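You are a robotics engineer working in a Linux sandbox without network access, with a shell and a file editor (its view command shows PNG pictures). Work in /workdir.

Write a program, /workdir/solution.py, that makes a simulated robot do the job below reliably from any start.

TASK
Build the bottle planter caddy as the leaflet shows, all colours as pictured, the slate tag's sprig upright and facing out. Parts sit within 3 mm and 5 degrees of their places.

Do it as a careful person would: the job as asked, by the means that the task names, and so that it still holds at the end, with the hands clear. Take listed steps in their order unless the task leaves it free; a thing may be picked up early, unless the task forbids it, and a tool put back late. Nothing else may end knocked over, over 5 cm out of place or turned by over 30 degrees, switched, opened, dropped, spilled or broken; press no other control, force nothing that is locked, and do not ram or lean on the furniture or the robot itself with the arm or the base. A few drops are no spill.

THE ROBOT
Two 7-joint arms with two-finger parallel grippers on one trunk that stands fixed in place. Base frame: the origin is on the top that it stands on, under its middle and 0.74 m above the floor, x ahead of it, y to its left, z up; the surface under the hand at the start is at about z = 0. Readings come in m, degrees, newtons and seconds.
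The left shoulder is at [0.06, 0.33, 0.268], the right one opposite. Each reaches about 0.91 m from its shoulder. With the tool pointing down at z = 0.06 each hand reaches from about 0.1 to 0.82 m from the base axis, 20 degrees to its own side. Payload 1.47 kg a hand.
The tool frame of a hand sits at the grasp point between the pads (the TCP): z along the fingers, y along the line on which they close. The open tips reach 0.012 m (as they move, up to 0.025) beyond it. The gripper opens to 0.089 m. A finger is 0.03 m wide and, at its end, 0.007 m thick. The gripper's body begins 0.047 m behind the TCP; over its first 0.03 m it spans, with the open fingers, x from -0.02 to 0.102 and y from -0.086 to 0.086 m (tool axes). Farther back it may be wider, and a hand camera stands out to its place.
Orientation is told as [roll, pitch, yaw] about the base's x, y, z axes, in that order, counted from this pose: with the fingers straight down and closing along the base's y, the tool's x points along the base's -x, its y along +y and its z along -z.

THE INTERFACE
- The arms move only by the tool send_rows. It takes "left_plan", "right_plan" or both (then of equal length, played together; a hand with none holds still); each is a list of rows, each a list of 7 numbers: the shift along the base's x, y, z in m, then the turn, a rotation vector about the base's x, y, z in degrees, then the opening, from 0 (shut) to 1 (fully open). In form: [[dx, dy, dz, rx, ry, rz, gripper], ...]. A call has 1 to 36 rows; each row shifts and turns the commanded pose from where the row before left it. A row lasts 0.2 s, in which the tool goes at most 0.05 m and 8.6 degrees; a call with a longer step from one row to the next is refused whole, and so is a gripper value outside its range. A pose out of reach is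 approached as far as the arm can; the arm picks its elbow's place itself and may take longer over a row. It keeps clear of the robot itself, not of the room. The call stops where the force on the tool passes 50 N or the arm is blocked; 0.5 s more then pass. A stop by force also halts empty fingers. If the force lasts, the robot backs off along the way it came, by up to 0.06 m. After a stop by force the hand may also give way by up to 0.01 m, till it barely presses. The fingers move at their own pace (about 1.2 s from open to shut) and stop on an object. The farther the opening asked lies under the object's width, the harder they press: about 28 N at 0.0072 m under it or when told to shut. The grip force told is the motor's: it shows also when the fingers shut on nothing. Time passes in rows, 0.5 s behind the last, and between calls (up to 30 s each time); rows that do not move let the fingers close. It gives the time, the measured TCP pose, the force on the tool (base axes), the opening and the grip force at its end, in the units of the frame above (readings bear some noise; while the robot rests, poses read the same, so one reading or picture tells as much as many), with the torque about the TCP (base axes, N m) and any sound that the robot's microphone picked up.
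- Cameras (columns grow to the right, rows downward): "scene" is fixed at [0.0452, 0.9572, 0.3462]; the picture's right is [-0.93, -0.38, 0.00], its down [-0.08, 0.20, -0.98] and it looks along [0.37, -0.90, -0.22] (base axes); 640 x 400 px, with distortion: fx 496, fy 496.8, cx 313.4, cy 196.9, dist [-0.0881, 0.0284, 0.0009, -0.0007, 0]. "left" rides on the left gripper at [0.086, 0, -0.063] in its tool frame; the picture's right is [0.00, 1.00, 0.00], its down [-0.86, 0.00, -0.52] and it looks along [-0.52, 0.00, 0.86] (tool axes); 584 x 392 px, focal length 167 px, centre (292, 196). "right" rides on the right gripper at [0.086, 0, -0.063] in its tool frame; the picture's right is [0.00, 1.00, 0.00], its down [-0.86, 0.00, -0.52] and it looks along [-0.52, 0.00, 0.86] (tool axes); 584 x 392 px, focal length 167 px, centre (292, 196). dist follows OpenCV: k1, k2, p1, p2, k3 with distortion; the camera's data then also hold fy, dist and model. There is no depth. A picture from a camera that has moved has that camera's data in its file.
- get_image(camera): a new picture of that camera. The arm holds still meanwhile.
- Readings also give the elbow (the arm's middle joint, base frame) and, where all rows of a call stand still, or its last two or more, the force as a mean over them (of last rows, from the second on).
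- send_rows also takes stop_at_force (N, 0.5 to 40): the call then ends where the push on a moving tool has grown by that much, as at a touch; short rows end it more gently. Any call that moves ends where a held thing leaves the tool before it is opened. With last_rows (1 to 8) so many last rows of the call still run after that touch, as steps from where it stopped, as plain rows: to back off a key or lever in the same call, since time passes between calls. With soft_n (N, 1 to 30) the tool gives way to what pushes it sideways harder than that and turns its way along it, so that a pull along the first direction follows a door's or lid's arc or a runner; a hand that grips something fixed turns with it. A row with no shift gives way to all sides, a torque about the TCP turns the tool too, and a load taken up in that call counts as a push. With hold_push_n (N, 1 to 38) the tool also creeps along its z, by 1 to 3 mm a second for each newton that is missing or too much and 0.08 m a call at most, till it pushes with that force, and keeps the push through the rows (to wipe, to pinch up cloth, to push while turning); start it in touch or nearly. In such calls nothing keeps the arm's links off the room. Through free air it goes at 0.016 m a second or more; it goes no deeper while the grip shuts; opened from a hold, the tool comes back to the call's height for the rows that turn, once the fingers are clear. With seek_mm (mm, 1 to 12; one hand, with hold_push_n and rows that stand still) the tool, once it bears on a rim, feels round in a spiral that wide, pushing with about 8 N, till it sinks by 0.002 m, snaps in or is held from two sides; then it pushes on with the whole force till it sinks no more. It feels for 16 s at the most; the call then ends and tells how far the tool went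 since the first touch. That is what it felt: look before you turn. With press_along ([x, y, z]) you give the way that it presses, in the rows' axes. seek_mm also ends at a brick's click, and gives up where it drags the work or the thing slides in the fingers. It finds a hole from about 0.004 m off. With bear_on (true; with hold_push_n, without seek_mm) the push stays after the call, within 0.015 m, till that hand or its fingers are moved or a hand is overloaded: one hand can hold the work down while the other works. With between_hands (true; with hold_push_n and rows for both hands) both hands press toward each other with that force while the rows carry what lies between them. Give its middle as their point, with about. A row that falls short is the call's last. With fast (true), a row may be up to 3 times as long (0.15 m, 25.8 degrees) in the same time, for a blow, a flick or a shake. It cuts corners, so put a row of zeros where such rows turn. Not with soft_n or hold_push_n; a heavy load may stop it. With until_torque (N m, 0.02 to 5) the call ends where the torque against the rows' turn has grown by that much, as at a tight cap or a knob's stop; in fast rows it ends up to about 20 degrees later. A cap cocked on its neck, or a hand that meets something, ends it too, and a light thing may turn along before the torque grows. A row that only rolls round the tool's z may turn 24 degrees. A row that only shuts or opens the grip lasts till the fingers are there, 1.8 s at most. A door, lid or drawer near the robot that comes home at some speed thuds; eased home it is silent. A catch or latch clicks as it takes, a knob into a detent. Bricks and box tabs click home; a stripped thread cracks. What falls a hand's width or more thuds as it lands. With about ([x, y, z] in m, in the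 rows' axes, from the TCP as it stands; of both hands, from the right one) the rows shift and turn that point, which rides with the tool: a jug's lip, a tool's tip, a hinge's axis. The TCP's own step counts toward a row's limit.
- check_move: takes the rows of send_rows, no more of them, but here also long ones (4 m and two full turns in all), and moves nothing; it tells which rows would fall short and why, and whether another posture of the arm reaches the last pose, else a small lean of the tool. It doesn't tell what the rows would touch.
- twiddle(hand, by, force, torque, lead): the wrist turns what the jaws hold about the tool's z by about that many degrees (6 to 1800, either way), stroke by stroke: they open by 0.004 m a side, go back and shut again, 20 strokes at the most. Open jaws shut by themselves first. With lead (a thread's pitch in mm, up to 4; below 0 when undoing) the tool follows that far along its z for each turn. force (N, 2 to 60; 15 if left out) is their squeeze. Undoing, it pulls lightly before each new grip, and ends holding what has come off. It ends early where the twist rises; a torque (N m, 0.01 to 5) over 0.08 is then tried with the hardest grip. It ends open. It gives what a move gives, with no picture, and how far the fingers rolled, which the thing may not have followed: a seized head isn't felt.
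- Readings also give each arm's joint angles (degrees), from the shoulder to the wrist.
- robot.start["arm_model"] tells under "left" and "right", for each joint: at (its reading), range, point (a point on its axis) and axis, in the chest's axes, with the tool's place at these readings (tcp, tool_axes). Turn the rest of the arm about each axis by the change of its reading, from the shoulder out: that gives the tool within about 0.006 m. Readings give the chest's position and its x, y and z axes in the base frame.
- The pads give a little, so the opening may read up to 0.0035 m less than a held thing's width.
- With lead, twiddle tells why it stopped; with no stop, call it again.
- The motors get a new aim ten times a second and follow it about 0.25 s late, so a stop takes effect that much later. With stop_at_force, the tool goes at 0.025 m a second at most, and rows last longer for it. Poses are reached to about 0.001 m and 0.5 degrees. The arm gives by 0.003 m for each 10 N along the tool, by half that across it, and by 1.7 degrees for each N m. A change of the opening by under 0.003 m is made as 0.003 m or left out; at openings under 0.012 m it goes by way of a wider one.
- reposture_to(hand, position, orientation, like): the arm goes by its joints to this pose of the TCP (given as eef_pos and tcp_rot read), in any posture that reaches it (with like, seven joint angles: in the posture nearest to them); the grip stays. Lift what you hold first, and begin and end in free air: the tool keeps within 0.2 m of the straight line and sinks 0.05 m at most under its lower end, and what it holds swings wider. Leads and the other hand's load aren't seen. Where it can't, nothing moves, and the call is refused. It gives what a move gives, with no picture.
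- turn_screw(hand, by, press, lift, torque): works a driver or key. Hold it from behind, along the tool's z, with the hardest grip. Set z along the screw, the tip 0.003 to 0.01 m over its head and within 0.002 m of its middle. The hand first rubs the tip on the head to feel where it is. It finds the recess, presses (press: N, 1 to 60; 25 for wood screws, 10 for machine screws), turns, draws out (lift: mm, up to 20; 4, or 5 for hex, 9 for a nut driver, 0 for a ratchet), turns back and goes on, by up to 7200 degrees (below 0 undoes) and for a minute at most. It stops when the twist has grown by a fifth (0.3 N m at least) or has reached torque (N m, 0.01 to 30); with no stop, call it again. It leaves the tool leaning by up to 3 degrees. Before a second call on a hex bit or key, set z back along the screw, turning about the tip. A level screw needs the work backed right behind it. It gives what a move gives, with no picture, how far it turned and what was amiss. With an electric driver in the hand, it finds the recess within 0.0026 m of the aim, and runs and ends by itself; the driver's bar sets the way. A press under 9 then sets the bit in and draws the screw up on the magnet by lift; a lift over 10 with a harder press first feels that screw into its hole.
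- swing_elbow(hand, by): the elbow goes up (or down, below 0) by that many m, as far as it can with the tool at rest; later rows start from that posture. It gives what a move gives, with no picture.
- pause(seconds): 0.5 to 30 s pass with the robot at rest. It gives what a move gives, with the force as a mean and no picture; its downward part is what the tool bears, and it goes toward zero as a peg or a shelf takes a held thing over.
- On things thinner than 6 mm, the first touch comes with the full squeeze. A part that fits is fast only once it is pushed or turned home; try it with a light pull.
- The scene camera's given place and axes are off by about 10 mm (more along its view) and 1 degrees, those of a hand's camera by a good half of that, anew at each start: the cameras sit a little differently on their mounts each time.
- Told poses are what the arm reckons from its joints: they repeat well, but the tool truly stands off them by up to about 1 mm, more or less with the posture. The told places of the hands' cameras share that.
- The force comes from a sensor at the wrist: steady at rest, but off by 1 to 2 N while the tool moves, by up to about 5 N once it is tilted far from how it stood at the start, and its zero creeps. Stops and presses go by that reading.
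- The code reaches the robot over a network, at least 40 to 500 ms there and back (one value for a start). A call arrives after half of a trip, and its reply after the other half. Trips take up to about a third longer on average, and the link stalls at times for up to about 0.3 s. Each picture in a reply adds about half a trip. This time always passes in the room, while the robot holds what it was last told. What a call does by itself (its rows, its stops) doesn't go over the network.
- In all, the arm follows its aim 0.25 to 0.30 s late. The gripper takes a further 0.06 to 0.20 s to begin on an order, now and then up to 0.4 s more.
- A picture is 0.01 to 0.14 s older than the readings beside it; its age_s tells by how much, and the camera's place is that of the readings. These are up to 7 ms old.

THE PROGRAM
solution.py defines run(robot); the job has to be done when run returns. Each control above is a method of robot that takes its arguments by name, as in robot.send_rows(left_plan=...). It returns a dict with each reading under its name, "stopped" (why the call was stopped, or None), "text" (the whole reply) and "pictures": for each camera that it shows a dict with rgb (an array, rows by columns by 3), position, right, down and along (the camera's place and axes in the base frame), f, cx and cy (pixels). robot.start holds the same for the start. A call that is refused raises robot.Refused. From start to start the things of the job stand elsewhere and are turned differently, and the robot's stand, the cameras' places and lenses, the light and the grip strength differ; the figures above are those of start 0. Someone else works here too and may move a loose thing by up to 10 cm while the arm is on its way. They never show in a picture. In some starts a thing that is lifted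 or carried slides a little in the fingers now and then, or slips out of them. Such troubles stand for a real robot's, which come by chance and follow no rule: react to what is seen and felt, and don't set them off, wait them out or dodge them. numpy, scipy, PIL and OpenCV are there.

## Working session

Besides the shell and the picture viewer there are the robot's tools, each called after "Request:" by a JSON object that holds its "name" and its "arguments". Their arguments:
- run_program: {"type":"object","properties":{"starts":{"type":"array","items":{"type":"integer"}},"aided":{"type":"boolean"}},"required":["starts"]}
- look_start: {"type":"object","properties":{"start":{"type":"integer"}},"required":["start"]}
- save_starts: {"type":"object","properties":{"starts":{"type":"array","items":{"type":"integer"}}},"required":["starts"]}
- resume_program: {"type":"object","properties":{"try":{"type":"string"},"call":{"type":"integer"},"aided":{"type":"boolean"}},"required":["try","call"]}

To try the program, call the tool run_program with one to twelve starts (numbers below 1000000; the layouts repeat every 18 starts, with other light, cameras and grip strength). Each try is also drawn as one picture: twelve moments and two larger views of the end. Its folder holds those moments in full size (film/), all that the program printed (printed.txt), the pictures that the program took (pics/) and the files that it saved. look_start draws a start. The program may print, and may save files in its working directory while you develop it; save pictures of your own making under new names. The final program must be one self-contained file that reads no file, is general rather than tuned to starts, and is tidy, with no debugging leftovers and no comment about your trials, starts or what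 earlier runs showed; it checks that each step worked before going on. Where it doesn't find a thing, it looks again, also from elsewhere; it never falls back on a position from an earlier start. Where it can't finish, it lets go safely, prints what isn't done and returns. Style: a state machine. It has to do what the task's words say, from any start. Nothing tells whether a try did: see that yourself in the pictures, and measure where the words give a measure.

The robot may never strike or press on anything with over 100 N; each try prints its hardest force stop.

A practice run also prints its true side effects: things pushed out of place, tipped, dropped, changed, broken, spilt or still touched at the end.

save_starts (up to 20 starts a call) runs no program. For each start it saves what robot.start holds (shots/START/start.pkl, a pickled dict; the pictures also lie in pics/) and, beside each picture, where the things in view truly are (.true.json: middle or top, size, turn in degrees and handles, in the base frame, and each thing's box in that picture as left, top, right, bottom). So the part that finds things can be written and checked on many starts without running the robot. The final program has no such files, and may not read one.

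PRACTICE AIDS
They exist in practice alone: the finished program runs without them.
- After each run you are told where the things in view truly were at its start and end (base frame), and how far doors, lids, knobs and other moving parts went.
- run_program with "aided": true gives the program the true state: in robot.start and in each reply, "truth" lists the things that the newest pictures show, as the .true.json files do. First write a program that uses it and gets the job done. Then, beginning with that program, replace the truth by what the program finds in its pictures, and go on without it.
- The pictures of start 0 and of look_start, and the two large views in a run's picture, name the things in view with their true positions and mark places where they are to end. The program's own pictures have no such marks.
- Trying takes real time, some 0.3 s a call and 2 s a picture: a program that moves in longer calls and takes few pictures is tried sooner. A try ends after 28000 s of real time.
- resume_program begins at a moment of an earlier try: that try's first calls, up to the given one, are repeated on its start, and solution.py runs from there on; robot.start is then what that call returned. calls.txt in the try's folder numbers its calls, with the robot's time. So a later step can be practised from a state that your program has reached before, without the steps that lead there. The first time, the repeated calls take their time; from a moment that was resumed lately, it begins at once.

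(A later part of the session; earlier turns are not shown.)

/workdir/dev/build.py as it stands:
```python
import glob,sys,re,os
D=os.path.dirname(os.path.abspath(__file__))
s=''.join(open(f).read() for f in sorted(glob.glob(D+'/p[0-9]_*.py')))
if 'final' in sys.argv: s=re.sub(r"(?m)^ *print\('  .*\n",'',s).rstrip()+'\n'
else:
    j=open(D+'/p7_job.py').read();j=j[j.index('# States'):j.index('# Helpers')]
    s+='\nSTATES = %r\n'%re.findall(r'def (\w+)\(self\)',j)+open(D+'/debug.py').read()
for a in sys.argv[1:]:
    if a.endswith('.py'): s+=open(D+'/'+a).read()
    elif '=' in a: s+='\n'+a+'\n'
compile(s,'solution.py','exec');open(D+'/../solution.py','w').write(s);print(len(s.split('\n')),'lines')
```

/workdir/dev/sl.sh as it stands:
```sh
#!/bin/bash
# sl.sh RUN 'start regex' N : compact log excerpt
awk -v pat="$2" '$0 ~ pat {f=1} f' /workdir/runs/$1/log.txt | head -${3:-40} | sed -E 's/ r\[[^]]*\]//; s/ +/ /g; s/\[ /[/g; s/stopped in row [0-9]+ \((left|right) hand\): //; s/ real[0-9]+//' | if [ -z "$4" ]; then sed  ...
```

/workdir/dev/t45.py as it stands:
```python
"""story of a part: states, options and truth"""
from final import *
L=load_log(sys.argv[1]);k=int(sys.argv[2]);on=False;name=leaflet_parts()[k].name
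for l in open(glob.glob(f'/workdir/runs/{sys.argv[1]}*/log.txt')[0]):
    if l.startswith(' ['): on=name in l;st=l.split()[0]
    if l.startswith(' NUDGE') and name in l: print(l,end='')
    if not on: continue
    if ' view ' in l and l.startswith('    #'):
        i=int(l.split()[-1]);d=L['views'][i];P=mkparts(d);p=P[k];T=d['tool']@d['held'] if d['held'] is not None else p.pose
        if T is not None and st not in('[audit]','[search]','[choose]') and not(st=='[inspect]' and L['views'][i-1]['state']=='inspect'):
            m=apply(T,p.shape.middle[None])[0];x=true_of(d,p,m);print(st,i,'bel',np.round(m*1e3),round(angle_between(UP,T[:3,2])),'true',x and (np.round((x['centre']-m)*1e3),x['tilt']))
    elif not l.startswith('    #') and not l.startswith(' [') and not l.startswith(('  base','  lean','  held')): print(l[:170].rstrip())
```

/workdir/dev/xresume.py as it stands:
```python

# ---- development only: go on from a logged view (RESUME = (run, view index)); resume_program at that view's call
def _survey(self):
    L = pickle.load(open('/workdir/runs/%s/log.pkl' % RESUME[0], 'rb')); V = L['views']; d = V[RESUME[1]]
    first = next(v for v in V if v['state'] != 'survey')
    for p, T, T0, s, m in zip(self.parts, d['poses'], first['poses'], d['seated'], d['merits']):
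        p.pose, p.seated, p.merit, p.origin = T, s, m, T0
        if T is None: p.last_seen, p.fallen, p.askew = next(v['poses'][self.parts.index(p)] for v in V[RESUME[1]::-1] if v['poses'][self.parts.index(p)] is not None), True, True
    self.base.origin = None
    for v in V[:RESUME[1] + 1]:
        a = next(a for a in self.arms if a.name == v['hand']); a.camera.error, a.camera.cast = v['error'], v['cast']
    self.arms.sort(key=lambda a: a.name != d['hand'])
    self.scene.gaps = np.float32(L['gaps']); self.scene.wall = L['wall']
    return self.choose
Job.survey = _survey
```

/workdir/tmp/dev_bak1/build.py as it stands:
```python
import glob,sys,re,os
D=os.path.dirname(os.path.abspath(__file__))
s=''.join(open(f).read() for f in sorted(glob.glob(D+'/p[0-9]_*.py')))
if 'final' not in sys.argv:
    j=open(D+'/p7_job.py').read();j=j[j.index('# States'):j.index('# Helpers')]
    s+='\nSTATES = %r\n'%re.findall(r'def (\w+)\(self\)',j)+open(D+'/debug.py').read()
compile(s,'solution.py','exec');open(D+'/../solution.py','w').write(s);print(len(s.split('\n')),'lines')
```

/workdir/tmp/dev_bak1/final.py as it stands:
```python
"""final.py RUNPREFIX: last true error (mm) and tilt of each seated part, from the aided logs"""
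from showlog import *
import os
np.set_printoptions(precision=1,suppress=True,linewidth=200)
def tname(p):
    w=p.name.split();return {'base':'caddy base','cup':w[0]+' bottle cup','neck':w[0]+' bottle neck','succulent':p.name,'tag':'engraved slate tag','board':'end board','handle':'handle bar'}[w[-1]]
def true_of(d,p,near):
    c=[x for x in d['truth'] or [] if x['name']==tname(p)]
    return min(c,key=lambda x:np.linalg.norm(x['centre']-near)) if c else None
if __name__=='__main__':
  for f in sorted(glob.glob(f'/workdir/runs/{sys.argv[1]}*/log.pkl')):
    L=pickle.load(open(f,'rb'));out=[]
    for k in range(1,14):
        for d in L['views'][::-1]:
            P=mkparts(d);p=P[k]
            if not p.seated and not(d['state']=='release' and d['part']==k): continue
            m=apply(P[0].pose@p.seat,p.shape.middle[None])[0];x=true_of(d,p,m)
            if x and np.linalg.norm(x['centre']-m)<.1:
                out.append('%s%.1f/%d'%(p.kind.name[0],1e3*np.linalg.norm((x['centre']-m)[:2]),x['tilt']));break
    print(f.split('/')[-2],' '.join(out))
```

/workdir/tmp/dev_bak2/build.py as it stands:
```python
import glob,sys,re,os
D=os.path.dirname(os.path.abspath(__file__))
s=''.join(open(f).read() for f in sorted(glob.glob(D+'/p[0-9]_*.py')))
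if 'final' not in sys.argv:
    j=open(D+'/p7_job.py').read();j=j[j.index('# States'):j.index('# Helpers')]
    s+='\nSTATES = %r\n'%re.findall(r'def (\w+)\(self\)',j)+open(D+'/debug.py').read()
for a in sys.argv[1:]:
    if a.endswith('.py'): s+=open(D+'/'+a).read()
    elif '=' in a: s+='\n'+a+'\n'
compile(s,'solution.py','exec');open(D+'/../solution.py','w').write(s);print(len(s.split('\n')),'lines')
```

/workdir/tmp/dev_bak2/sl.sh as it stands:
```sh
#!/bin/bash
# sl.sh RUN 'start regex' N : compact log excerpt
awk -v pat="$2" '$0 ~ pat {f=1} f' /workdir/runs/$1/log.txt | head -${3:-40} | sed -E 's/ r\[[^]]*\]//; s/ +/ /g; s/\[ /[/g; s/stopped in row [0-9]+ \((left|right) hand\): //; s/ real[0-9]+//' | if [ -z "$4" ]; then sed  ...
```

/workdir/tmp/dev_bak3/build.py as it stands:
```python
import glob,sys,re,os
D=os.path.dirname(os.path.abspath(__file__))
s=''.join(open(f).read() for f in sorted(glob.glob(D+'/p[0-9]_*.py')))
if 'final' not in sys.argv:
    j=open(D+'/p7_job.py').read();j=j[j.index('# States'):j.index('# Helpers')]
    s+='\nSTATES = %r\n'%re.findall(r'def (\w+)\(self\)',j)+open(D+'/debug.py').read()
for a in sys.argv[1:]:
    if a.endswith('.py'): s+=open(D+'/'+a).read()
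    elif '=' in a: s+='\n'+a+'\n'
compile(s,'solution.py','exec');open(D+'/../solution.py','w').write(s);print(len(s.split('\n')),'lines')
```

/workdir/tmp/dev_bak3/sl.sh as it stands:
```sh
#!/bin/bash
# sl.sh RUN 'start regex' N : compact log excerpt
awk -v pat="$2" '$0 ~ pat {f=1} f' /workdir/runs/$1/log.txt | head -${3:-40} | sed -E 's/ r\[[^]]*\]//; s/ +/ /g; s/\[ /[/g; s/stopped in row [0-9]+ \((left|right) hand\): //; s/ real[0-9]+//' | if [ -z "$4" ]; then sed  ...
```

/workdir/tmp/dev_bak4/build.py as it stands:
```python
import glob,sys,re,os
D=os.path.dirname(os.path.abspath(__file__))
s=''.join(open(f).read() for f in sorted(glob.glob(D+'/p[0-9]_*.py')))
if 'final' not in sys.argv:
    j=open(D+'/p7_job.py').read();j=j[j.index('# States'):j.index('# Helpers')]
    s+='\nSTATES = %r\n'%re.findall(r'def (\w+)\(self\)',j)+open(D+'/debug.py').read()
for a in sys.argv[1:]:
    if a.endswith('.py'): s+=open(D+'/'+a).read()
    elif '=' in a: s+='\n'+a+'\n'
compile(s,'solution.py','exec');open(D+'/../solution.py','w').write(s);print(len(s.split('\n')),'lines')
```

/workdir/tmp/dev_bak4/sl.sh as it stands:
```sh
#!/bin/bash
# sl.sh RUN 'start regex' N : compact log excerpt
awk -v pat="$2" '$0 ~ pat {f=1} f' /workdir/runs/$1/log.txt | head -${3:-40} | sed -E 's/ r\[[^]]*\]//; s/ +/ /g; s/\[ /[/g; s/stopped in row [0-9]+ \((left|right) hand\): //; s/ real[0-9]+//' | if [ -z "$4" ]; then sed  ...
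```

```bash
cd /workdir/dev; python3 build.py xresume.py "RESUME=('035_start79',205)"; sed -n 1070,1076p ../runs/035_start79/calls.txt | cut -c1-150; sed -n 1400,1430p ../runs/035_start79/log.txt | cut -c1-170
```

```text
2045 lines
1070 1498.1 s send_rows
1071 1499.2 s reposture_to
1072 1500.0 s send_rows
1073 1500.1 s get_image
1074 1501.4 s send_rows
1075 1505.2 s send_rows
1076 1506.7 s send_rows
  held right end board [79 78 78 81 82 81 83 83 79] 0 [-2.4  0.1 -1.5  0.  -0.3  0. ]
  base 0.72 [ 0.6 -1.3 -0.  -0.   0.   0.2]
 [seat] right end board t1515 real1289
    #1085 t1516 l n1 d[ 2.2 -0.7  0. ] r[ 0.4 -0.4  0.2] g0 F5 -> p[311.2  86.9 275.3] w12.0 F[ 0.1 -0.1 -0.9] j[ 45 -25   0 133   0  71  44] 
    #1086 t1519 l n16 d[  0.1   0.3 -61.7] r[-0.1  0.   0.2] g0 F4 -> p[311.1  86.8 236.1] w12.0 F[-0.3 -0.3  0.3] j[ 44 -23   0 138   0  64  44] stopped in row 12 (left 
    #1087 t1520 l n3 d[0. 0. 6.] r[ 0.  0. -0.] g0 -> p[310.8  87.4 242.7] w12.0 F[ 0.1 -0.1 -0.9] j[ 44 -24   0 138   0  66  44] 
    #1088 view 208
  held right end board [76 71 77 78 75 81 81 81 77] 8 [-1.6 -0.5 -1.4  0.2  0.  -0. ]
  base 0.76 [ 0.2  0.2  0.  -0.   0.  -0. ]
    #1089 t1522 l n1 d[ 1.2  0.1 -0. ] r[-0.2  0.5  0.2] g0 F5 -> p[312.2  87.4 242.1] w12.0 F[ 0.3 -0.1 -0.8] j[ 44 -23   0 137   0  66  44] 
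    #1090 t1522 l n1 d[-0.3  0.1  0.4] r[-0.2 -0.1 -0.3] g0 F5 -> p[311.7  87.5 242.9] w12.0 F[ 0.4 -0.7 -1. ] j[ 44 -24   0 137   0  66  43] 
    #1091 t1523 l n1 d[-0.  -0.5 -0.1] r[ 0.3 -0.1  0.2] g0 F5 -> p[311.8  86.8 242.4] w12.0 F[-0.2  0.1 -1.2] j[ 44 -23   0 137   0  66  44] 
    #1092 t1530 l n36 d[ -0.    0.3 -35.8] r[-0.1 -0.   0.1] g0 F3 -> p[311.3  86.9 216.6] w12.0 F[-0.3 -0.4  0.3] j[ 44 -22   0 140   0  61  44] stopped in row 29 (left 
    #1093 view 209
  held right end board [79 76 81 77 75 80 83 74 74] 0 [ 1.8 -0.1 -1.1  0.1  0.9  0.1]
  seated? 29.1 28.6
    #1094 t1531 l n3 d[0. 0. 6.] r[ 0.  0. -0.] g0 -> p[311.9  86.8 222.3] w12.0 F[-0.6 -0.4 -0.8] j[ 44 -22   0 140   0  62  43] 
    #1095 view 210
  held right end board [74 75 80 80 78 78 78 78 79] 8 [ 3.  -0.5 -0.5  0.2  1.6  0. ]
  base 0.78 [ 0.2  0.2 -0.  -0.   0.  -0. ]
    #1096 t1533 l n1 d[-1.1  0.8  0. ] r[-0.3  1.4  0.2] g0 F5 -> p[311.4  87.8 222.8] w12.0 F[ 1.6 -0.4 -0.2] j[ 44 -22   0 139   0  63  43] 
    #1097 t1533 l n1 d[-0.6 -0.2 -0.5] r[ 0.   0.6 -0.2] g0 F5 -> p[310.7  87.6 222.5] w12.0 F[ 1.3 -0.3 -0.5] j[ 44 -22   0 139   0  63  43] 
    #1098 t1534 l n1 d[ 0.   0.1 -0.1] r[-0.1 -0.  -0.2] g0 F5 -> p[310.7  87.6 222.4] w12.0 F[ 1.1 -0.3 -0.3] j[ 44 -22   0 139   0  63  43] 
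    #1099 t1535 l n1 d[ 0.   0.1 -0.1] r[-0.1 -0.  -0.2] g0 F5 -> p[310.4  87.6 221.6] w12.0 F[ 1.5 -0.2 -0.3] j[ 44 -22   0 139   0  63  42] 
    #1100 t1538 l n36 d[  0.4  -0.  -35.1] r[-0.1 -0.1  0.4] g0 F3 -> p[310.5  87.9 216.3] w12.0 F[ 0.  -0.1  0.4] j[ 44 -21  -1 140   1  62  42] stopped in row 9 (left h
    #1101 view 211
  held right end board [73 73 72 73 75 76 76 76 75] 8 [ 2.5 -1.5 -0.7  0.5  1.5 -0. ]
  seated? 28.3 27.9
    #1102 t1539 l n3 d[0. 0. 6.] r[-0. -0.  0.] g0 -> p[310.3  88.6 222.2] w12.0 F[ 0.5 -0.1 -0.7] j[ 44 -22  -1 139   1  63  42] 
    #1103 view 212
  held right end board [72 73 75 74 74 72 77 75 76] 8 [ 3.1 -0.7 -1.   0.3  1.7  0.1]
```

Request:
{"name": "resume_program", "arguments": {"try": "035_start79", "call": 1073, "aided": true}}

```text
start 79: the program ran to its end; ended at 1633 s after 101 calls; force stops 0; side effects: none; picture: runs/036_start79/film.png
truly, at the start (base frame, m): caddy base middle [0.31, 0.21, 0.017], turned -90.0 degrees; green bottle cup middle [0.172, 0.197, 0.035], turned 32.0 degrees; green bottle neck middle [0.25, 0.632, 0.04], turned 147.0 degrees; green succulent middle [0.442, 0.001, 0.031], turned -60.0 degrees; amber bottle cup middle [0.366, 0.405, 0.035], turned -75.0 degrees; amber bottle neck middle [0.527, 0.509, 0.04], turned -159.0 degrees; purple succulent middle [0.537, -0.119, 0.031], turned -153.0 degrees; blue bottle cup middle [0.265, 0.443, 0.035], turned -160.0 degrees; blue bottle neck middle [0.181, 0.384, 0.04], turned -4.0 degrees; yellow succulent middle [0.343, 0.005, 0.031], turned 41.0 degrees; end board middle [0.365, -0.1, 0.115], turned 0.0 degrees; end board middle [0.435, -0.1, 0.115], turned 0.0 degrees; handle bar middle [0.445, 0.2, 0.019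], turned -87.0 degrees; engraved slate tag middle [0.295, -0.1, 0.037], turned -90.0 degrees; green lantern pane middle [0.392, -0.208, 0.071], turned -90.0 degrees; blue lantern pane middle [0.342, -0.208, 0.071], turned -90.0 degrees
truly, at the end (base frame, m): caddy base middle [0.31, 0.21, 0.017], turned -90.0 degrees; green bottle cup middle [0.317, 0.279, 0.049], turned -148.0 degrees; green bottle neck middle [0.317, 0.279, 0.071], turned 77.0 degrees; green succulent middle [0.318, 0.28, 0.111], turned -30.0 degrees; amber bottle cup middle [0.318, 0.21, 0.049], turned -95.0 degrees; amber bottle neck middle [0.319, 0.21, 0.071], turned 152.0 degrees; purple succulent middle [0.319, 0.21, 0.111], turned -138.0 degrees; blue bottle cup middle [0.318, 0.139, 0.049], turned -152.0 degrees; blue bottle neck middle [0.318, 0.14, 0.072], turned -74.0 degrees; yellow succulent middle [0.318, 0.139, 0.111], turned 52.0 degrees; end board middle [0.31, 0.332, 0.117], turned 90.0 degrees; end board middle [0.31, 0.088, 0.117], turned 90.0 degrees; handle bar middle [0.31, 0.21, 0.207], turned -90.0 degrees; engraved slate tag middle [0.271, 0.21, 0.039], turned -90.0 degrees
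truly, parts that move: door lever turns from 0 (shut) to 40 (open) degrees: -0 at the start, -0 to -0 on the way, -0 at the end
The caddy is built.
sim 1633.1 MB 276 cpu 12 real 919 views 19
```

```bash
cd /workdir/dev; W=150 ./sl.sh 036_start79 'carry' 50
```

```text
 [carry] right end board t1544
 #37 check every row is in reac
 #38 check every row is in reac
 #39 t1546 l n2 d[0. -0. 40.] g0 -> p[434.3 -100.3 326.5] w12.0 F[0.1 -0.2 -1.4] 
 #40 t1549 l n13 d[-124.4 188. 0.8] g0 -> p[309.9 87.3 327.6] w12.0 F[-0.1 -0.2 -0.6] 
 #41 t1550 l n2 d[-0. 0.4 -40.8] g0 -> p[309.6 87.8 287.2] w12.0 F[0. -0.4 -0.5] 
 #42 view 8
 held right end board [76 77 79 79 81 81 83 80 76] 2 [-2.8 -0.8 5.7 0.2 -0.6 -0.1]
 base 0.74 [-0.3 -0.5 -0. -0. 0. 0.1]
 [seat] right end board t1550
 #43 t1551 l n1 d[1.1 -0.8 0. ] g0 F5 -> p[310.7 86.9 286.8] w12.0 F[-0.2 -0.1 -0.7] 
 #44 t1555 l n17 d[-0. 0.1 -65.9] g0 F4 -> p[310.6 86.4 234.1] w12.0 F[0.3 0.2 0.6] touch; the commanded pose now lies on the row's line, as fa
 #45 t1558 l n9 d[0. 0. 26.] g0 -> p[310.8 86.8 258.8] w12.0 F[0.1 -0.2 -0.5] 
 #46 view 9
 held right end board [72 72 75 76 79 84 81 81 82] 8 [-2.3 -1.5 26.3 0.3 -0.3 -0.1]
 base 0.75 [0.4 0.2 -0.1 -0. 0. 0. ]
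 #47 t1560 l n1 d[1. 0.4 -0. ] g0 F5 -> p[311.9 86.8 259.7] w12.0 F[0.2 -0.3 -0.5] 
 #48 t1560 l n1 d[-0.4 0.4 -0.6] g0 F5 -> p[312. 86.9 259. ] w12.0 F[0.1 -0.2 -0.4] 
 #49 t1561 l n1 d[-0.4 -0.3 -0.1] g0 F5 -> p[310.8 87. 258.7] w12.0 F[-0.1 -0.3 -0.6] 
 #50 t1562 l n1 d[1. 0.3 0.1] g0 F5 -> p[312.2 87.2 259.1] w12.0 F[0.1 -0.7 -0.2] 
 #51 t1570 l n36 d[-0.6 -0.1 -35.8] g0 F3 -> p[312.4 87.2 223. ] w12.0 F[-0.7 -0.4 -0.1] 
 #52 t1573 l n11 d[-0.2 -0. -10.9] g0 F3 -> p[311.9 87.4 214.3] w12.0 F[-0.1 -0.3 0.4] touch; the commanded pose now lies on the row's line, as fa
 #53 t1576 l n12 d[0. 0. 0.] g0 press -> p[312.2 87. 214.2] w12.0 F[-1.2 -0.4 5. ] 
 #54 t1577 l n1 d[0. 0. 2.3] g0 -> p[311.2 87.1 214.2] w12.0 F[0.6 -0.3 0. ] 
 #55 t1578 l n1 d[1.3 0.2 0. ] g0 -> p[312.3 88. 214.3] w12.0 F[0. -0.8 0.2] 
 #56 view 10
 held right end board [71 72 70 73 72 75 75 74 77] 8 [-3.2 -0.2 26.6 -0. -0.4 -0.1]
 seated? 1.9 -1.4
 [release] right end board t1578
 #57 t1579 l n1 d[0. 0. 0.] g21 -> p[312.2 88. 213.2] w21.5 F[-0.4 -0.2 -0.1] 
 #58 t1581 l n7 d[0. 0. 61.] g21 -> p[312.4 88.2 274.7] w21.5 F[0.1 -0.6 0. ] 
 [verify] right end board t1581
 #59 view 11
 check right end board 1 1.6 0.84 0.62
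 [choose] right end board t1581
 [plan] handle t1581
 #60 check every row is in reac
 #61 check every row is in reac
 #62 check every row is in reac
 option left 0.2 open 0.048 [[395.0, -14.0, 41.0, 287.0, -1.0, 1.0], [264.0, -19.0, 228.0, 289.0, 0.0, 0.0]]
 [approach] handle t1581
 #63 check every row is in reac
 #64 t1586 l n14 d[131.4 146.8 0. ] g89 -> p[443.7 234. 274.4] w88.7 F[0.2 -0.2 0.3] 
 #65 t1588 l n5 d[0.1 1. -161.3] g89 -> p[444.4 235.5 113.7] w88.7 F[-0.3 -0.3 0.5] 
 #66 view 12
 seen handle 0.51 0.56 [-0.1 -0.8 -2.6]
 [grip] handle t1588
 #67 t1589 l n3 d[-1.9 -1.2 -10. ] g48 -> p[442. 234.8 103.5] w48.0 F[-0.3 -0.2 0.2] 
 #68 t1593 l n17 d[0.8 -0.5 -65.1] g48 F5 -> p[443. 233.4 38.6] w48.0 F[0.3 -0.5 0.5] 
 #69 t1594 l n1 d[-0.1 0.6 -0.1] g48 F5 -> p[442.9 233.4 38.7] w48.0 F[0.5 -0.2 0.1] 
```

```bash
cd /workdir/dev; python3 build.py xdrop.py 'MOST_DROPS=3' 'DROPS={k:(1 if k==10 else .1) for k in range(1,14)}'
```

```text
2059 lines
```

Request:
{"name": "run_program", "arguments": {"starts": [82,83,84,85,92,86], "aided": true}}

```text
start 82: the program ran to its end; ended at 2349 s after 1608 calls; force stops 0; side effects: none; picture: runs/037_start82/film.png
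truly, at the start (base frame, m): caddy base middle [0.236, 0.088, 0.017], turned 7.0 degrees; green bottle neck middle [0.483, 0.405, 0.04], turned 93.0 degrees; green succulent middle [0.428, -0.177, 0.031], turned 100.0 degrees; amber bottle cup middle [0.372, 0.445, 0.035], turned -178.0 degrees; amber bottle neck middle [0.426, 0.241, 0.04], turned 152.0 degrees; purple succulent middle [0.213, -0.207, 0.031], turned -64.0 degrees; blue bottle cup middle [0.273, 0.223, 0.035], turned -52.0 degrees; blue bottle neck middle [0.28, 0.409, 0.04], turned -97.0 degrees; yellow succulent middle [0.29, -0.11, 0.031], turned -70.0 degrees; end board middle [0.369, -0.285, 0.115], turned 7.0 degrees; end board middle [0.438, -0.276, 0.115], turned 7.0 degrees; handle bar middle [0.463, 0.015, 0.019], turned -91.0 degrees; engraved slate tag middle [0.299, -0.294, 0.037], turned -83.0 degrees; handle rest middle [0.463, 0.015, 0.006], turned -91.0 degrees; planter leaflet middle [0.619, 0.026, 0.133], turned -93.0 degrees; end board rack middle [0.369, -0.285, 0.015], turned -83.0 degrees
truly, at the end (base frame, m): caddy base middle [0.236, 0.088, 0.017], turned 7.0 degrees; green bottle cup middle [0.166, 0.086, 0.049], turned -160.0 degrees; green bottle neck middle [0.166, 0.086, 0.071], turned 20.0 degrees; green succulent middle [0.166, 0.086, 0.111], turned 97.0 degrees; amber bottle cup middle [0.236, 0.096, 0.049], turned 69.0 degrees; amber bottle neck middle [0.236, 0.095, 0.071], turned 110.0 degrees; purple succulent middle [0.236, 0.096, 0.111], turned -66.0 degrees; blue bottle cup middle [0.305, 0.105, 0.049], turned -65.0 degrees; blue bottle neck middle [0.305, 0.105, 0.071], turned -160.0 degrees; yellow succulent middle [0.305, 0.105, 0.111], turned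 -52.0 degrees; end board middle [0.5, -0.033, 0.015], turned 180.0 degrees; handle bar middle [0.461, 0.015, 0.019], turned -92.0 degrees; engraved slate tag middle [0.242, 0.049, 0.039], turned 7.0 degrees; planter leaflet middle [0.62, 0.026, 0.133], turned -92.0 degrees; grooved post middle [0.393, -0.82, 0.075], turned -90.0 degrees; handle rest middle [0.463, 0.015, 0.006], turned -91.0 degrees
truly, parts that move: door lever turns from 0 (shut) to 40 (open) degrees: -0 at the start, -0 to -0 on the way, -0 at the end
amber cup: it is not where it was
slate tag: it has left the fingers
slate tag: no grip serves to fetch it and set it down
slate tag: no grip serves to fetch it and set it down
right end board: it has left the fingers
right end board: no grip serves to fetch it and set it down
right end board: no grip serves to fetch it and set it down
right end board: no grip serves to fetch it and set it down
right end board: no grip serves to fetch it and set it down
right end board: no grip serves to fetch it and set it down
right end board: no grip serves to fetch it and set it down
Not done: right end board, handle.
sim 2349.3 MB 604 cpu 1012 real 2727 views 271

start 83: the program ran to its end; ended at 1624 s after 1029 calls; force stops 3, the hardest at 52 N; side effects: none; picture: runs/037_start83/film.png
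truly, at the start (base frame, m): caddy base middle [0.31, 0.11, 0.017], turned -90.0 degrees; green bottle cup middle [0.347, 0.316, 0.035], turned -141.0 degrees; green bottle neck middle [0.192, 0.361, 0.04], turned 35.0 degrees; green succulent middle [0.445, -0.052, 0.031], turned -112.0 degrees; amber bottle cup middle [0.442, 0.257, 0.035], turned -58.0 degrees; amber bottle neck middle [0.469, 0.51, 0.04], turned 140.0 degrees; purple succulent middle [0.303, -0.09, 0.031], turned 159.0 degrees; blue bottle cup middle [0.344, 0.521, 0.035], turned -26.0 degrees; blue bottle neck middle [0.222, 0.498, 0.04], turned 102.0 degrees; yellow succulent middle [0.592, -0.16, 0.031], turned -175.0 degrees; end board middle [0.365, -0.2, 0.115], turned 0.0 degrees; end board middle [0.435, -0.2, 0.115], turned 0.0 degrees; handle bar middle [0.18, 0.127, 0.007], turned 104.0 degrees; engraved slate tag middle [0.295, -0.2, 0.037], turned -90.0 degrees; planter leaflet middle [0.628, 0.106, 0.133], turned -91.0 degrees; handle rest middle [0.45, 0.11, 0.006], turned -90.0 degrees
truly, at the end (base frame, m): caddy base middle [0.31, 0.11, 0.017], turned -90.0 degrees; amber bottle cup middle [0.318, 0.11, 0.049], turned -88.0 degrees; amber bottle neck middle [0.318, 0.11, 0.072], turned 60.0 degrees; purple succulent middle [0.318, 0.11, 0.111], turned 179.0 degrees; blue bottle cup middle [0.318, 0.04, 0.049], turned -48.0 degrees; blue bottle neck middle [0.318, 0.04, 0.071], turned -3.0 degrees; yellow succulent middle [0.318, 0.04, 0.111], turned -146.0 degrees; end board middle [0.365, -0.2, 0.115], turned 0.0 degrees; end board middle [0.435, -0.2, 0.115], turned 0.0 degrees; handle bar middle [0.18, 0.127, 0.007], turned 104.0 degrees; grooved post middle [0.392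, -0.719, 0.075], turned -90.0 degrees
truly, parts that move: door lever turns from 0 (shut) to 40 (open) degrees: -0 at the start, -0 to -0 on the way, -0 at the end
blue cup: it has left the fingers
blue neck: it is not where it was
slate tag: it has left the fingers
slate tag: it is not where it seemed to be
slate tag: no grip serves to fetch it and set it down
slate tag: no grip serves to fetch it and set it down
slate tag: the right hand did not arrive (stopped in row 2 (right hand): the force on the tool passed its limit at 50 N (the readings are from after the stop); the commanded pose is now the measured one)
slate tag: the right hand did not arrive (out of reach)
slate tag: the right hand did not arrive (stopped in row 1 (right hand): the force on the tool passed its limit at 50 N (the readings are from after the stop); the commanded pose is now the measured one)
slate tag: it is not where it was
slate tag: the right hand did not arrive (stopped in row 7 (right hand): the force on the tool passed its limit at 52 N (the readings are from after the stop); the commanded pose is now the measured one)
slate tag: no grip serves to fetch it and set it down
Not done: slate tag, left end board, right end board, handle.
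sim 1623.7 MB 603 cpu 472 real 1627 views 209

start 84: the program ran to its end; ended at 1672 s after 975 calls; force stops 0; side effects: none; picture: runs/037_start84/film.png
truly, at the start (base frame, m): caddy base middle [0.311, 0.029, 0.017], turned -85.0 degrees; green bottle cup middle [0.633, 0.294, 0.035], turned -64.0 degrees; green bottle neck middle [0.194, 0.123, 0.04], turned -23.0 degrees; green succulent middle [0.62, -0.31, 0.031], turned -92.0 degrees; amber bottle cup middle [0.536, 0.288, 0.035], turned 150.0 degrees; amber bottle neck middle [0.432, 0.399, 0.04], turned -112.0 degrees; blue bottle cup middle [0.106, 0.162, 0.035], turned -4.0 degrees; blue bottle neck middle [0.201, 0.353, 0.04], turned -77.0 degrees; yellow succulent middle [0.348, -0.166, 0.031], turned 88.0 degrees; end board middle [0.365, -0.3, 0.115], turned 0.0 degrees; end board middle [0.435, -0.3, 0.115], turned 0.0 degrees; handle bar middle [0.415, 0.041, 0.018], turned -94.0 degrees; engraved slate tag middle [0.295, -0.3, 0.037], turned -90.0 degrees; planter leaflet middle [0.6, -0.022, 0.133], turned -89.0 degrees; handle rest middle [0.45, 0.01, 0.006], turned -90.0 degrees; green lantern pane middle [0.392, -0.408, 0.071], turned -90.0 degrees
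truly, at the end (base frame, m): caddy base middle [0.272, 0.046, 0.017], turned -98.0 degrees; green bottle cup middle [0.29, 0.114, 0.049], turned -102.0 degrees; green bottle neck middle [0.29, 0.114, 0.071], turned -12.0 degrees; green succulent middle [0.29, 0.114, 0.111], turned -29.0 degrees; amber bottle cup middle [0.28, 0.044, 0.049], turned 101.0 degrees; amber bottle neck middle [0.28, 0.044, 0.071], turned -169.0 degrees; purple succulent middle [0.28, 0.044, 0.111], turned 137.0 degrees; blue bottle cup middle [0.27, -0.025, 0.049], turned -162.0 degrees; blue bottle neck middle [0.27, -0.025, 0.071], turned -145.0 degrees; yellow succulent middle [0.271, -0.025, 0.111], turned 120.0 degrees; end board middle [0.254, -0.075, 0.117], turned 82.0 degrees; end board middle [0.289, 0.167, 0.117], turned 82.0 degrees; handle bar middle [0.271, 0.046, 0.207], turned -98.0 degrees; engraved slate tag middle [0.234, 0.051, 0.039], turned -98.0 degrees
truly, parts that move: door lever turns from 0 (shut) to 40 (open) degrees: -0 at the start, -0 to -0 on the way, -0 at the end
slate tag: it has left the fingers
right end board: it has left the fingers
The caddy is built.
sim 1672.3 MB 602 cpu 344 real 1569 views 192

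start 85: the program ran to its end; ended at 1864 s after 1111 calls; force stops 0; side effects: none; picture: runs/037_start85/film.png
truly, at the start (base frame, m): caddy base middle [0.297, 0.207, 0.017], turned -93.0 degrees; green bottle cup middle [0.567, 0.582, 0.035], turned -33.0 degrees; green bottle neck middle [0.452, 0.44, 0.04], turned 63.0 degrees; green succulent middle [0.185, -0.166, 0.031], turned 42.0 degrees; amber bottle cup middle [0.347, 0.596, 0.035], turned -84.0 degrees; amber bottle neck middle [0.364, 0.425, 0.04], turned -139.0 degrees; purple succulent middle [0.181, 0.166, 0.031], turned -165.0 degrees; yellow succulent middle [0.144, 0.09, 0.031], turned -92.0 degrees; end board middle [0.381, -0.083, 0.115], turned 4.0 degrees; end board middle [0.451, -0.079, 0.115], turned 4.0 degrees; handle bar middle [0.442, 0.131, 0.018], turned -68.0 degrees; engraved slate tag middle [0.311, -0.088, 0.037], turned -86.0 degrees; red lantern pane middle [0.442, -0.208, 0.071], turned -90.0 degrees; green lantern pane middle [0.392, -0.208, 0.071], turned -90.0 degrees; planter leaflet middle [0.631, 0.17, 0.133], turned -90.0 degrees; end board rack middle [0.381, -0.083, 0.015], turned -86.0 degrees
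truly, at the end (base frame, m): caddy base middle [0.297, 0.207, 0.017], turned -93.0 degrees; green bottle cup middle [0.309, 0.276, 0.049], turned -76.0 degrees; green bottle neck middle [0.309, 0.276, 0.072], turned 30.0 degrees; green succulent middle [0.309, 0.276, 0.111], turned 28.0 degrees; amber bottle cup middle [0.305, 0.206, 0.049], turned -96.0 degrees; amber bottle neck middle [0.306, 0.206, 0.071], turned 177.0 degrees; purple succulent middle [0.305, 0.206, 0.111], turned -159.0 degrees; blue bottle cup middle [0.302, 0.136, 0.049], turned -148.0 degrees; blue bottle neck middle [0.302, 0.135, 0.071], turned 77.0 degrees; yellow succulent middle [0.302, 0.136, 0.111], turned -64.0 degrees; end board middle [0.381, -0.083, 0.115], turned 4.0 degrees; end board middle [0.451, -0.079, 0.115], turned 4.0 degrees; handle bar middle [0.442, 0.131, 0.018], turned -68.0 degrees; engraved slate tag middle [0.266, 0.21, 0.057], turned -92.0 degrees; planter leaflet middle [0.632, 0.17, 0.133], turned -90.0 degrees
truly, parts that move: door lever turns from 0 (shut) to 40 (open) degrees: -0 at the start, -0 to -0 on the way, -0 at the end
green succulent: it has left the fingers
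slate tag: it has left the fingers
slate tag: no grip serves to fetch it and set it down
slate tag: no grip serves to fetch it and set it down
slate tag: it is not where it was
slate tag: no grip serves to fetch it and set it down
slate tag: it is not where it was
slate tag: no grip serves to fetch it and set it down
slate tag: it is not where it seemed to be
slate tag: no grip serves to fetch it and set it down
Not done: slate tag, left end board, right end board, handle.
sim 1863.6 MB 602 cpu 770 real 2029 views 241

start 92: the program ran to its end; ended at 6108 s after 2734 calls; force stops 0; side effects: none; picture: runs/037_start92/film.png
truly, at the start (base frame, m): caddy base middle [0.277, 0.054, 0.017], turned -97.0 degrees; green bottle cup middle [0.253, 0.265, 0.035], turned -93.0 degrees; green bottle neck middle [0.381, 0.317, 0.04], turned -85.0 degrees; green succulent middle [0.107, 0.033, 0.031], turned 116.0 degrees; amber bottle cup middle [0.487, 0.391, 0.035], turned 157.0 degrees; amber bottle neck middle [0.225, 0.441, 0.04], turned 78.0 degrees; purple succulent middle [0.418, -0.131, 0.031], turned 94.0 degrees; blue bottle cup middle [0.138, 0.249, 0.035], turned -118.0 degrees; blue bottle neck middle [0.3, 0.461, 0.04], turned -100.0 degrees; yellow succulent middle [0.044, -0.096, 0.031], turned 34.0 degrees; end board middle [0.331, -0.237, 0.115], turned -2.0 degrees; end board middle [0.401, -0.239, 0.115], turned -2.0 degrees; handle bar middle [0.428, 0.079, 0.019], turned -92.0 degrees; engraved slate tag middle [0.261, -0.235, 0.037], turned -92.0 degrees; red lantern pane middle [0.392, -0.358, 0.071], turned -90.0 degrees; green lantern pane middle [0.342, -0.358, 0.071], turned -90.0 degrees
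truly, at the end (base frame, m): caddy base middle [0.277, 0.054, 0.017], turned -97.0 degrees; green bottle cup middle [0.292, 0.122, 0.049], turned -120.0 degrees; green bottle neck middle [0.293, 0.123, 0.071], turned -97.0 degrees; green succulent middle [0.107, 0.033, 0.031], turned 116.0 degrees; amber bottle cup middle [0.284, 0.053, 0.049], turned 97.0 degrees; amber bottle neck middle [0.284, 0.054, 0.072], turned -6.0 degrees; purple succulent middle [0.418, -0.131, 0.031], turned 94.0 degrees; blue bottle cup middle [0.277, -0.018, 0.049], turned 27.0 degrees; blue bottle neck middle [0.274, -0.016, 0.124], turned -86.0 degrees; yellow succulent middle [0.044, -0.096, 0.031], turned 34.0 degrees; end board middle [0.331, -0.237, 0.115], turned -2.0 degrees; end board middle [0.401, -0.239, 0.115], turned -2.0 degrees; handle bar middle [0.428, 0.079, 0.019], turned -92.0 degrees; engraved slate tag middle [0.261, -0.235, 0.037], turned -92.0 degrees; grooved post middle [0.343, -0.77, 0.075], turned -90.0 degrees; post rack middle [0.315, -0.77, 0.015], turned -90.0 degrees
truly, parts that move: door lever turns from 0 (shut) to 40 (open) degrees: -0 at the start, -0 to -0 on the way, -0 at the end
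blue cup: it has left the fingers
green neck: it has left the fingers
blue neck: it does not go in
blue neck: it does not go in
blue neck: it does not go in
blue neck: it has left the fingers
blue neck: it does not go in
blue neck: it does not go in
blue neck: it does not go in
blue neck: it has left the fingers
blue neck: it does not go in
blue neck: it does not go in
blue neck: it does not go in
blue neck: it does not go in
blue neck: it does not go in
blue neck: it does not go in
blue neck: it does not go in
Not done: blue neck, green succulent, purple succulent, yellow succulent, slate tag, left end board, right end board, handle.
sim 6108.2 MB 604 cpu 503 real 6551 views 571

start 86: the program ran to its end; ended at 1343 s after 916 calls; force stops 0; side effects: none; picture: runs/037_start86/film.png
truly, at the start (base frame, m): caddy base middle [0.311, 0.017, 0.017], turned -90.0 degrees; green bottle cup middle [0.203, 0.001, 0.035], turned 110.0 degrees; green bottle neck middle [0.38, 0.234, 0.04], turned -158.0 degrees; green succulent middle [0.579, -0.248, 0.031], turned 124.0 degrees; amber bottle cup middle [0.101, 0.179, 0.035], turned -38.0 degrees; amber bottle neck middle [0.445, 0.354, 0.021], turned -112.0 degrees; purple succulent middle [0.214, -0.238, 0.031], turned 24.0 degrees; blue bottle neck middle [0.281, 0.37, 0.052], turned -101.0 degrees; yellow succulent middle [0.477, -0.154, 0.031], turned -97.0 degrees; end board middle [0.365, -0.3, 0.115], turned 0.0 degrees; end board middle [0.435, -0.3, 0.115], turned 0.0 degrees; handle bar middle [0.413, 0.011, 0.019], turned -90.0 degrees; engraved slate tag middle [0.295, -0.3, 0.037], turned -90.0 degrees; handle rest middle [0.413, 0.011, 0.006], turned -90.0 degrees;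 green lantern pane middle [0.392, -0.408, 0.071], turned -90.0 degrees; blue lantern pane middle [0.342, -0.408, 0.071], turned -90.0 degrees
truly, at the end (base frame, m): caddy base middle [0.291, 0.054, 0.017], turned -77.0 degrees; green bottle cup middle [0.282, 0.125, 0.049], turned 132.0 degrees; green bottle neck middle [0.282, 0.124, 0.071], turned 176.0 degrees; green succulent middle [0.282, 0.124, 0.111], turned 177.0 degrees; amber bottle cup middle [0.299, 0.056, 0.049], turned -35.0 degrees; amber bottle neck middle [0.299, 0.056, 0.072], turned -19.0 degrees; purple succulent middle [0.298, 0.056, 0.111], turned 57.0 degrees; blue bottle cup middle [0.315, -0.012, 0.049], turned 176.0 degrees; blue bottle neck middle [0.315, -0.012, 0.072], turned -173.0 degrees; yellow succulent middle [0.314, -0.012, 0.111], turned -74.0 degrees; end board middle [0.318, -0.065, 0.117], turned 103.0 degrees; end board middle [0.263, 0.173, 0.117], turned 103.0 degrees; handle bar middle [0.29, 0.054, 0.207], turned -77.0 degrees; engraved slate tag middle [0.253, 0.046, 0.039], turned -77.0 degrees
truly, parts that move: door lever turns from 0 (shut) to 40 (open) degrees: -0 at the start, -0 to -0 on the way, -0 at the end
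blue cup: it has left the fingers
blue cup: no grip serves to fetch it and set it down
slate tag: it has left the fingers
The caddy is built.
sim 1342.7 MB 607 cpu 326 real 1388 views 179
```

```bash
cd /workdir/dev; grep -n "DROP\|relocate\|^[a-z]\|option\|  check" ../runs/037_start92/log.txt | sed -n '1,200p' | grep -v "^.*green cup\|amber cup" | cut -c1-170 | head -48; python3 t45.py 037_start92 3 | cut -c1-200 | head -30
```

```text
221:  option left 0.6 open 0.07 [[205.0, -19.0, 63.0, 319.0, 7.0, 8.0], [313.0, -42.0, 77.0, 315.0, 7.0, 7.0]]
270:  option left 0.1 open 0.07 [[431.0, 8.0, 63.0, 312.0, 0.0, 0.0], [356.0, -51.0, 78.0, 314.0, -0.0, 0.0]]
323:  option left 2.5 open 0.07 [[118.0, -47.0, 61.0, 177.0, 2.0, 30.0], [414.0, -58.0, 76.0, 162.0, 9.0, 28.0]]
346: DROP blue cup [0.278, -0.023, 0.172]
347:blue cup: it has left the fingers
373:  relocate blue cup 0.31 [(0.05, [309, -393, 34], 0, False), (0.24, [274, -9, 57], 163, True)]
394:  check blue cup 6 0.9 0.3 0.28
407:  option left 15.4 open 0.07 [[417.0, -58.0, 62.0, 171.0, 6.0, 45.0], [209.0, -15.0, 35.0, 56.0, -43.0, 16.0]]
501:  relocate blue cup 0.31 [(0.49, [260, 271, 26], 89, False), (0.39, [260, 271, 26], 89, True)]
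530:  option left 10.1 open 0.07 [[196.0, -22.0, 35.0, 242.0, 36.0, -19.0], [418.0, -58.0, 74.0, 181.0, -1.0, 50.0]]
592:  check blue cup 1 0.9 0.56 0.51
598:  option left 1.5 open 0.07 [[321.0, -2.0, 79.0, 182.0, 0.0, 0.0], [312.0, -42.0, 111.0, 175.0, -0.0, 0.0]]
614: DROP green neck [0.381, 0.316, 0.193]
615:green neck: it has left the fingers
644:  relocate green neck 0.35 [(0.43, [360, 230, 21], 74, False), (0.36, [359, 230, 20], 77, True)]
666:  relocate green neck 0.35 [(0.07, [327, 210, 39], 180, False), (0.34, [360, 230, 20], 75, True)]
672:  option left 5.1 open 0.028999999999999998 [[336.0, -15.0, 28.0, 222.0, 3.0, 3.0], [428.0, 4.0, 29.0, 86.0, 1.0, -0.0]]
731:  relocate green neck 0.35 [(0.42, [485, 389, 20], 74, False), (0.34, [485, 389, 20], 75, True)]
737:  option left 6.3 open 0.07 [[435.0, 13.0, 35.0, 79.0, -53.0, 11.0], [311.0, -42.0, 110.0, 76.0, 19.0, -5.0]]
780:  check green neck 1 3.8 0.61 0.5
786:  option left 2.3 open 0.07 [[201.0, 34.0, 80.0, 156.0, 4.0, 10.0], [358.0, -51.0, 111.0, 154.0, 4.0, 9.0]]
828:  check amber neck 1 1.4 0.76 0.44
834:  option left 1.5 open 0.07 [[273.0, 29.0, 79.0, 152.0, -0.0, 1.0], [409.0, -58.0, 111.0, 151.0, -0.0, 0.0]]
1016:blue neck: it does not go in
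1171:blue neck: it does not go in
1322:blue neck: it does not go in
1330:blue neck: it has left the fingers
1356:  relocate blue neck 0.56 [(0.47, [362, 91, 38], 0, False), (0.37, [361, 91, 38], 1, True)]
1380:  relocate blue neck 0.56 [(0.48, [362, 92, 39], 0, False), (0.38, [362, 92, 38], 0, True)]
1386:  option left 1.8 open 0.07 [[385.0, -38.0, 79.0, 39.0, -0.0, 0.0], [409.0, -58.0, 111.0, 121.0, -0.0, 0.0]]
1577:blue neck: it does not go in
1768:blue neck: it does not go in
1958:blue neck: it does not go in
2005:  relocate blue neck 0.56 [(0.57, [301, 456, 39], 0, False), (0.46, [301, 456, 39], 0, True)]
2011:  option left 1.5 open 0.07 [[273.0, 28.0, 79.0, 322.0, -0.0, 0.0], [409.0, -58.0, 111.0, 321.0, -0.0, 0.0]]
2027:blue neck: it has left the fingers
2055:  relocate blue neck 0.56 [(0.54, [301, 454, 39], 0, False), (0.43, [301, 454, 39], 0, True)]
2079:  relocate blue neck 0.56 [(0.57, [300, 455, 39], 0, False), (0.46, [300, 455, 39], 0, True)]
2085:  option left 1.5 open 0.07 [[272.0, 27.0, 79.0, 323.0, 0.0, 0.0], [409.0, -58.0, 111.0, 321.0, -0.0, 0.0]]
2281:blue neck: it does not go in
2427:blue neck: it does not go in
2588:blue neck: it does not go in
2635:  relocate blue neck 0.56 [(0.58, [298, 460, 39], 0, False), (0.47, [298, 460, 39], 0, True)]
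2641:  option left 1.7 open 0.07 [[272.0, 29.0, 79.0, 41.0, -0.0, 0.0], [409.0, -58.0, 111.0, 121.0, -0.0, 0.0]]
2834:blue neck: it does not go in
3030:blue neck: it does not go in
3179:blue neck: it does not go in
3226:  relocate blue neck 0.56 [(0.58, [300, 457, 39], 0, False), (0.47, [300, 457, 39], 1, True)]
  option left 2.5 open 0.07 [[118.0, -47.0, 61.0, 177.0, 2.0, 30.0], [414.0, -58.0, 76.0, 162.0, 9.0, 28.0]]
[approach] 57 bel [137. 249.  34.] 0 true (array([1., 0., 1.]), 0)
  seen blue cup 0.42 0.31 [-0.2  0.4 -0. ]
[grip] 58 bel [137. 249.  34.] 0 true (array([ 1., -0.,  1.]), 0)
    !! ['heard: thud']
 DROP blue cup [0.278, -0.023, 0.172]
blue cup: it has left the fingers
  relocate blue cup 0.31 [(0.05, [309, -393, 34], 0, False), (0.24, [274, -9, 57], 163, True)]
[inspect] 65 bel [275. -10.  58.] 163 true (array([0., 1., 0.]), 18)
  check blue cup 6 0.9 0.3 0.28
  option left 15.4 open 0.07 [[417.0, -58.0, 62.0, 171.0, 6.0, 45.0], [209.0, -15.0, 35.0, 56.0, -43.0, 16.0]]
[approach] 71 bel [276. -17.  49.] 180 true (array([-1.,  8.,  9.]), 19)
  seen blue cup 0.11 0.31 [-0.8  0.3 -0. ]
[grip] 72 bel [276. -16.  49.] 179 true (array([-3.,  7., 10.]), 20)
[carry] 73 bel [253. 264. 134.] 90 true (array([ 7.,  6., -7.]), 111)
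[seat] 74 bel [251. 265.  53.] 90 true (array([ 7.,  5., -8.]), 111)
[seat] 75 bel [253. 265.  45.] 90 true (array([ 7.,  5., -7.]), 110)
  seated? 18.2 18.1
[seat] 76 bel [253. 264.  71.] 90 true (array([ 7.,  6., -7.]), 110)
[seat] 77 bel [254. 265.  46.] 90 true (array([ 7.,  6., -9.]), 109)
  seated? 19.1 19.0
[seat] 78 bel [254. 266.  72.] 89 true (array([ 7.,  5., -9.]), 110)
[seat] 79 bel [251. 264.  47.] 90 true (array([  7.,   5., -10.]), 109)
  seated? 14.3 13.9
[seat] 80 bel [251. 263.  67.] 90 true (array([ 8.,  6., -4.]), 109)
[seat] 81 bel [251. 265.  24.] 90 true (array([ 9.,  8., 14.]), 109)
  seated? 3.4 -2.9
[inspect] 82 bel [253. 264.  27.] 90 true (array([ 8.,  8., -0.]), 90)
  relocate blue cup 0.31 [(0.49, [260, 271, 26], 89, False), (0.39, [260, 271, 26], 89, True)]
  option left 10.1 open 0.07 [[196.0, -22.0, 35.0, 242.0, 36.0, -19.0], [418.0, -58.0, 74.0, 181.0, -1.0, 50.0]]
```

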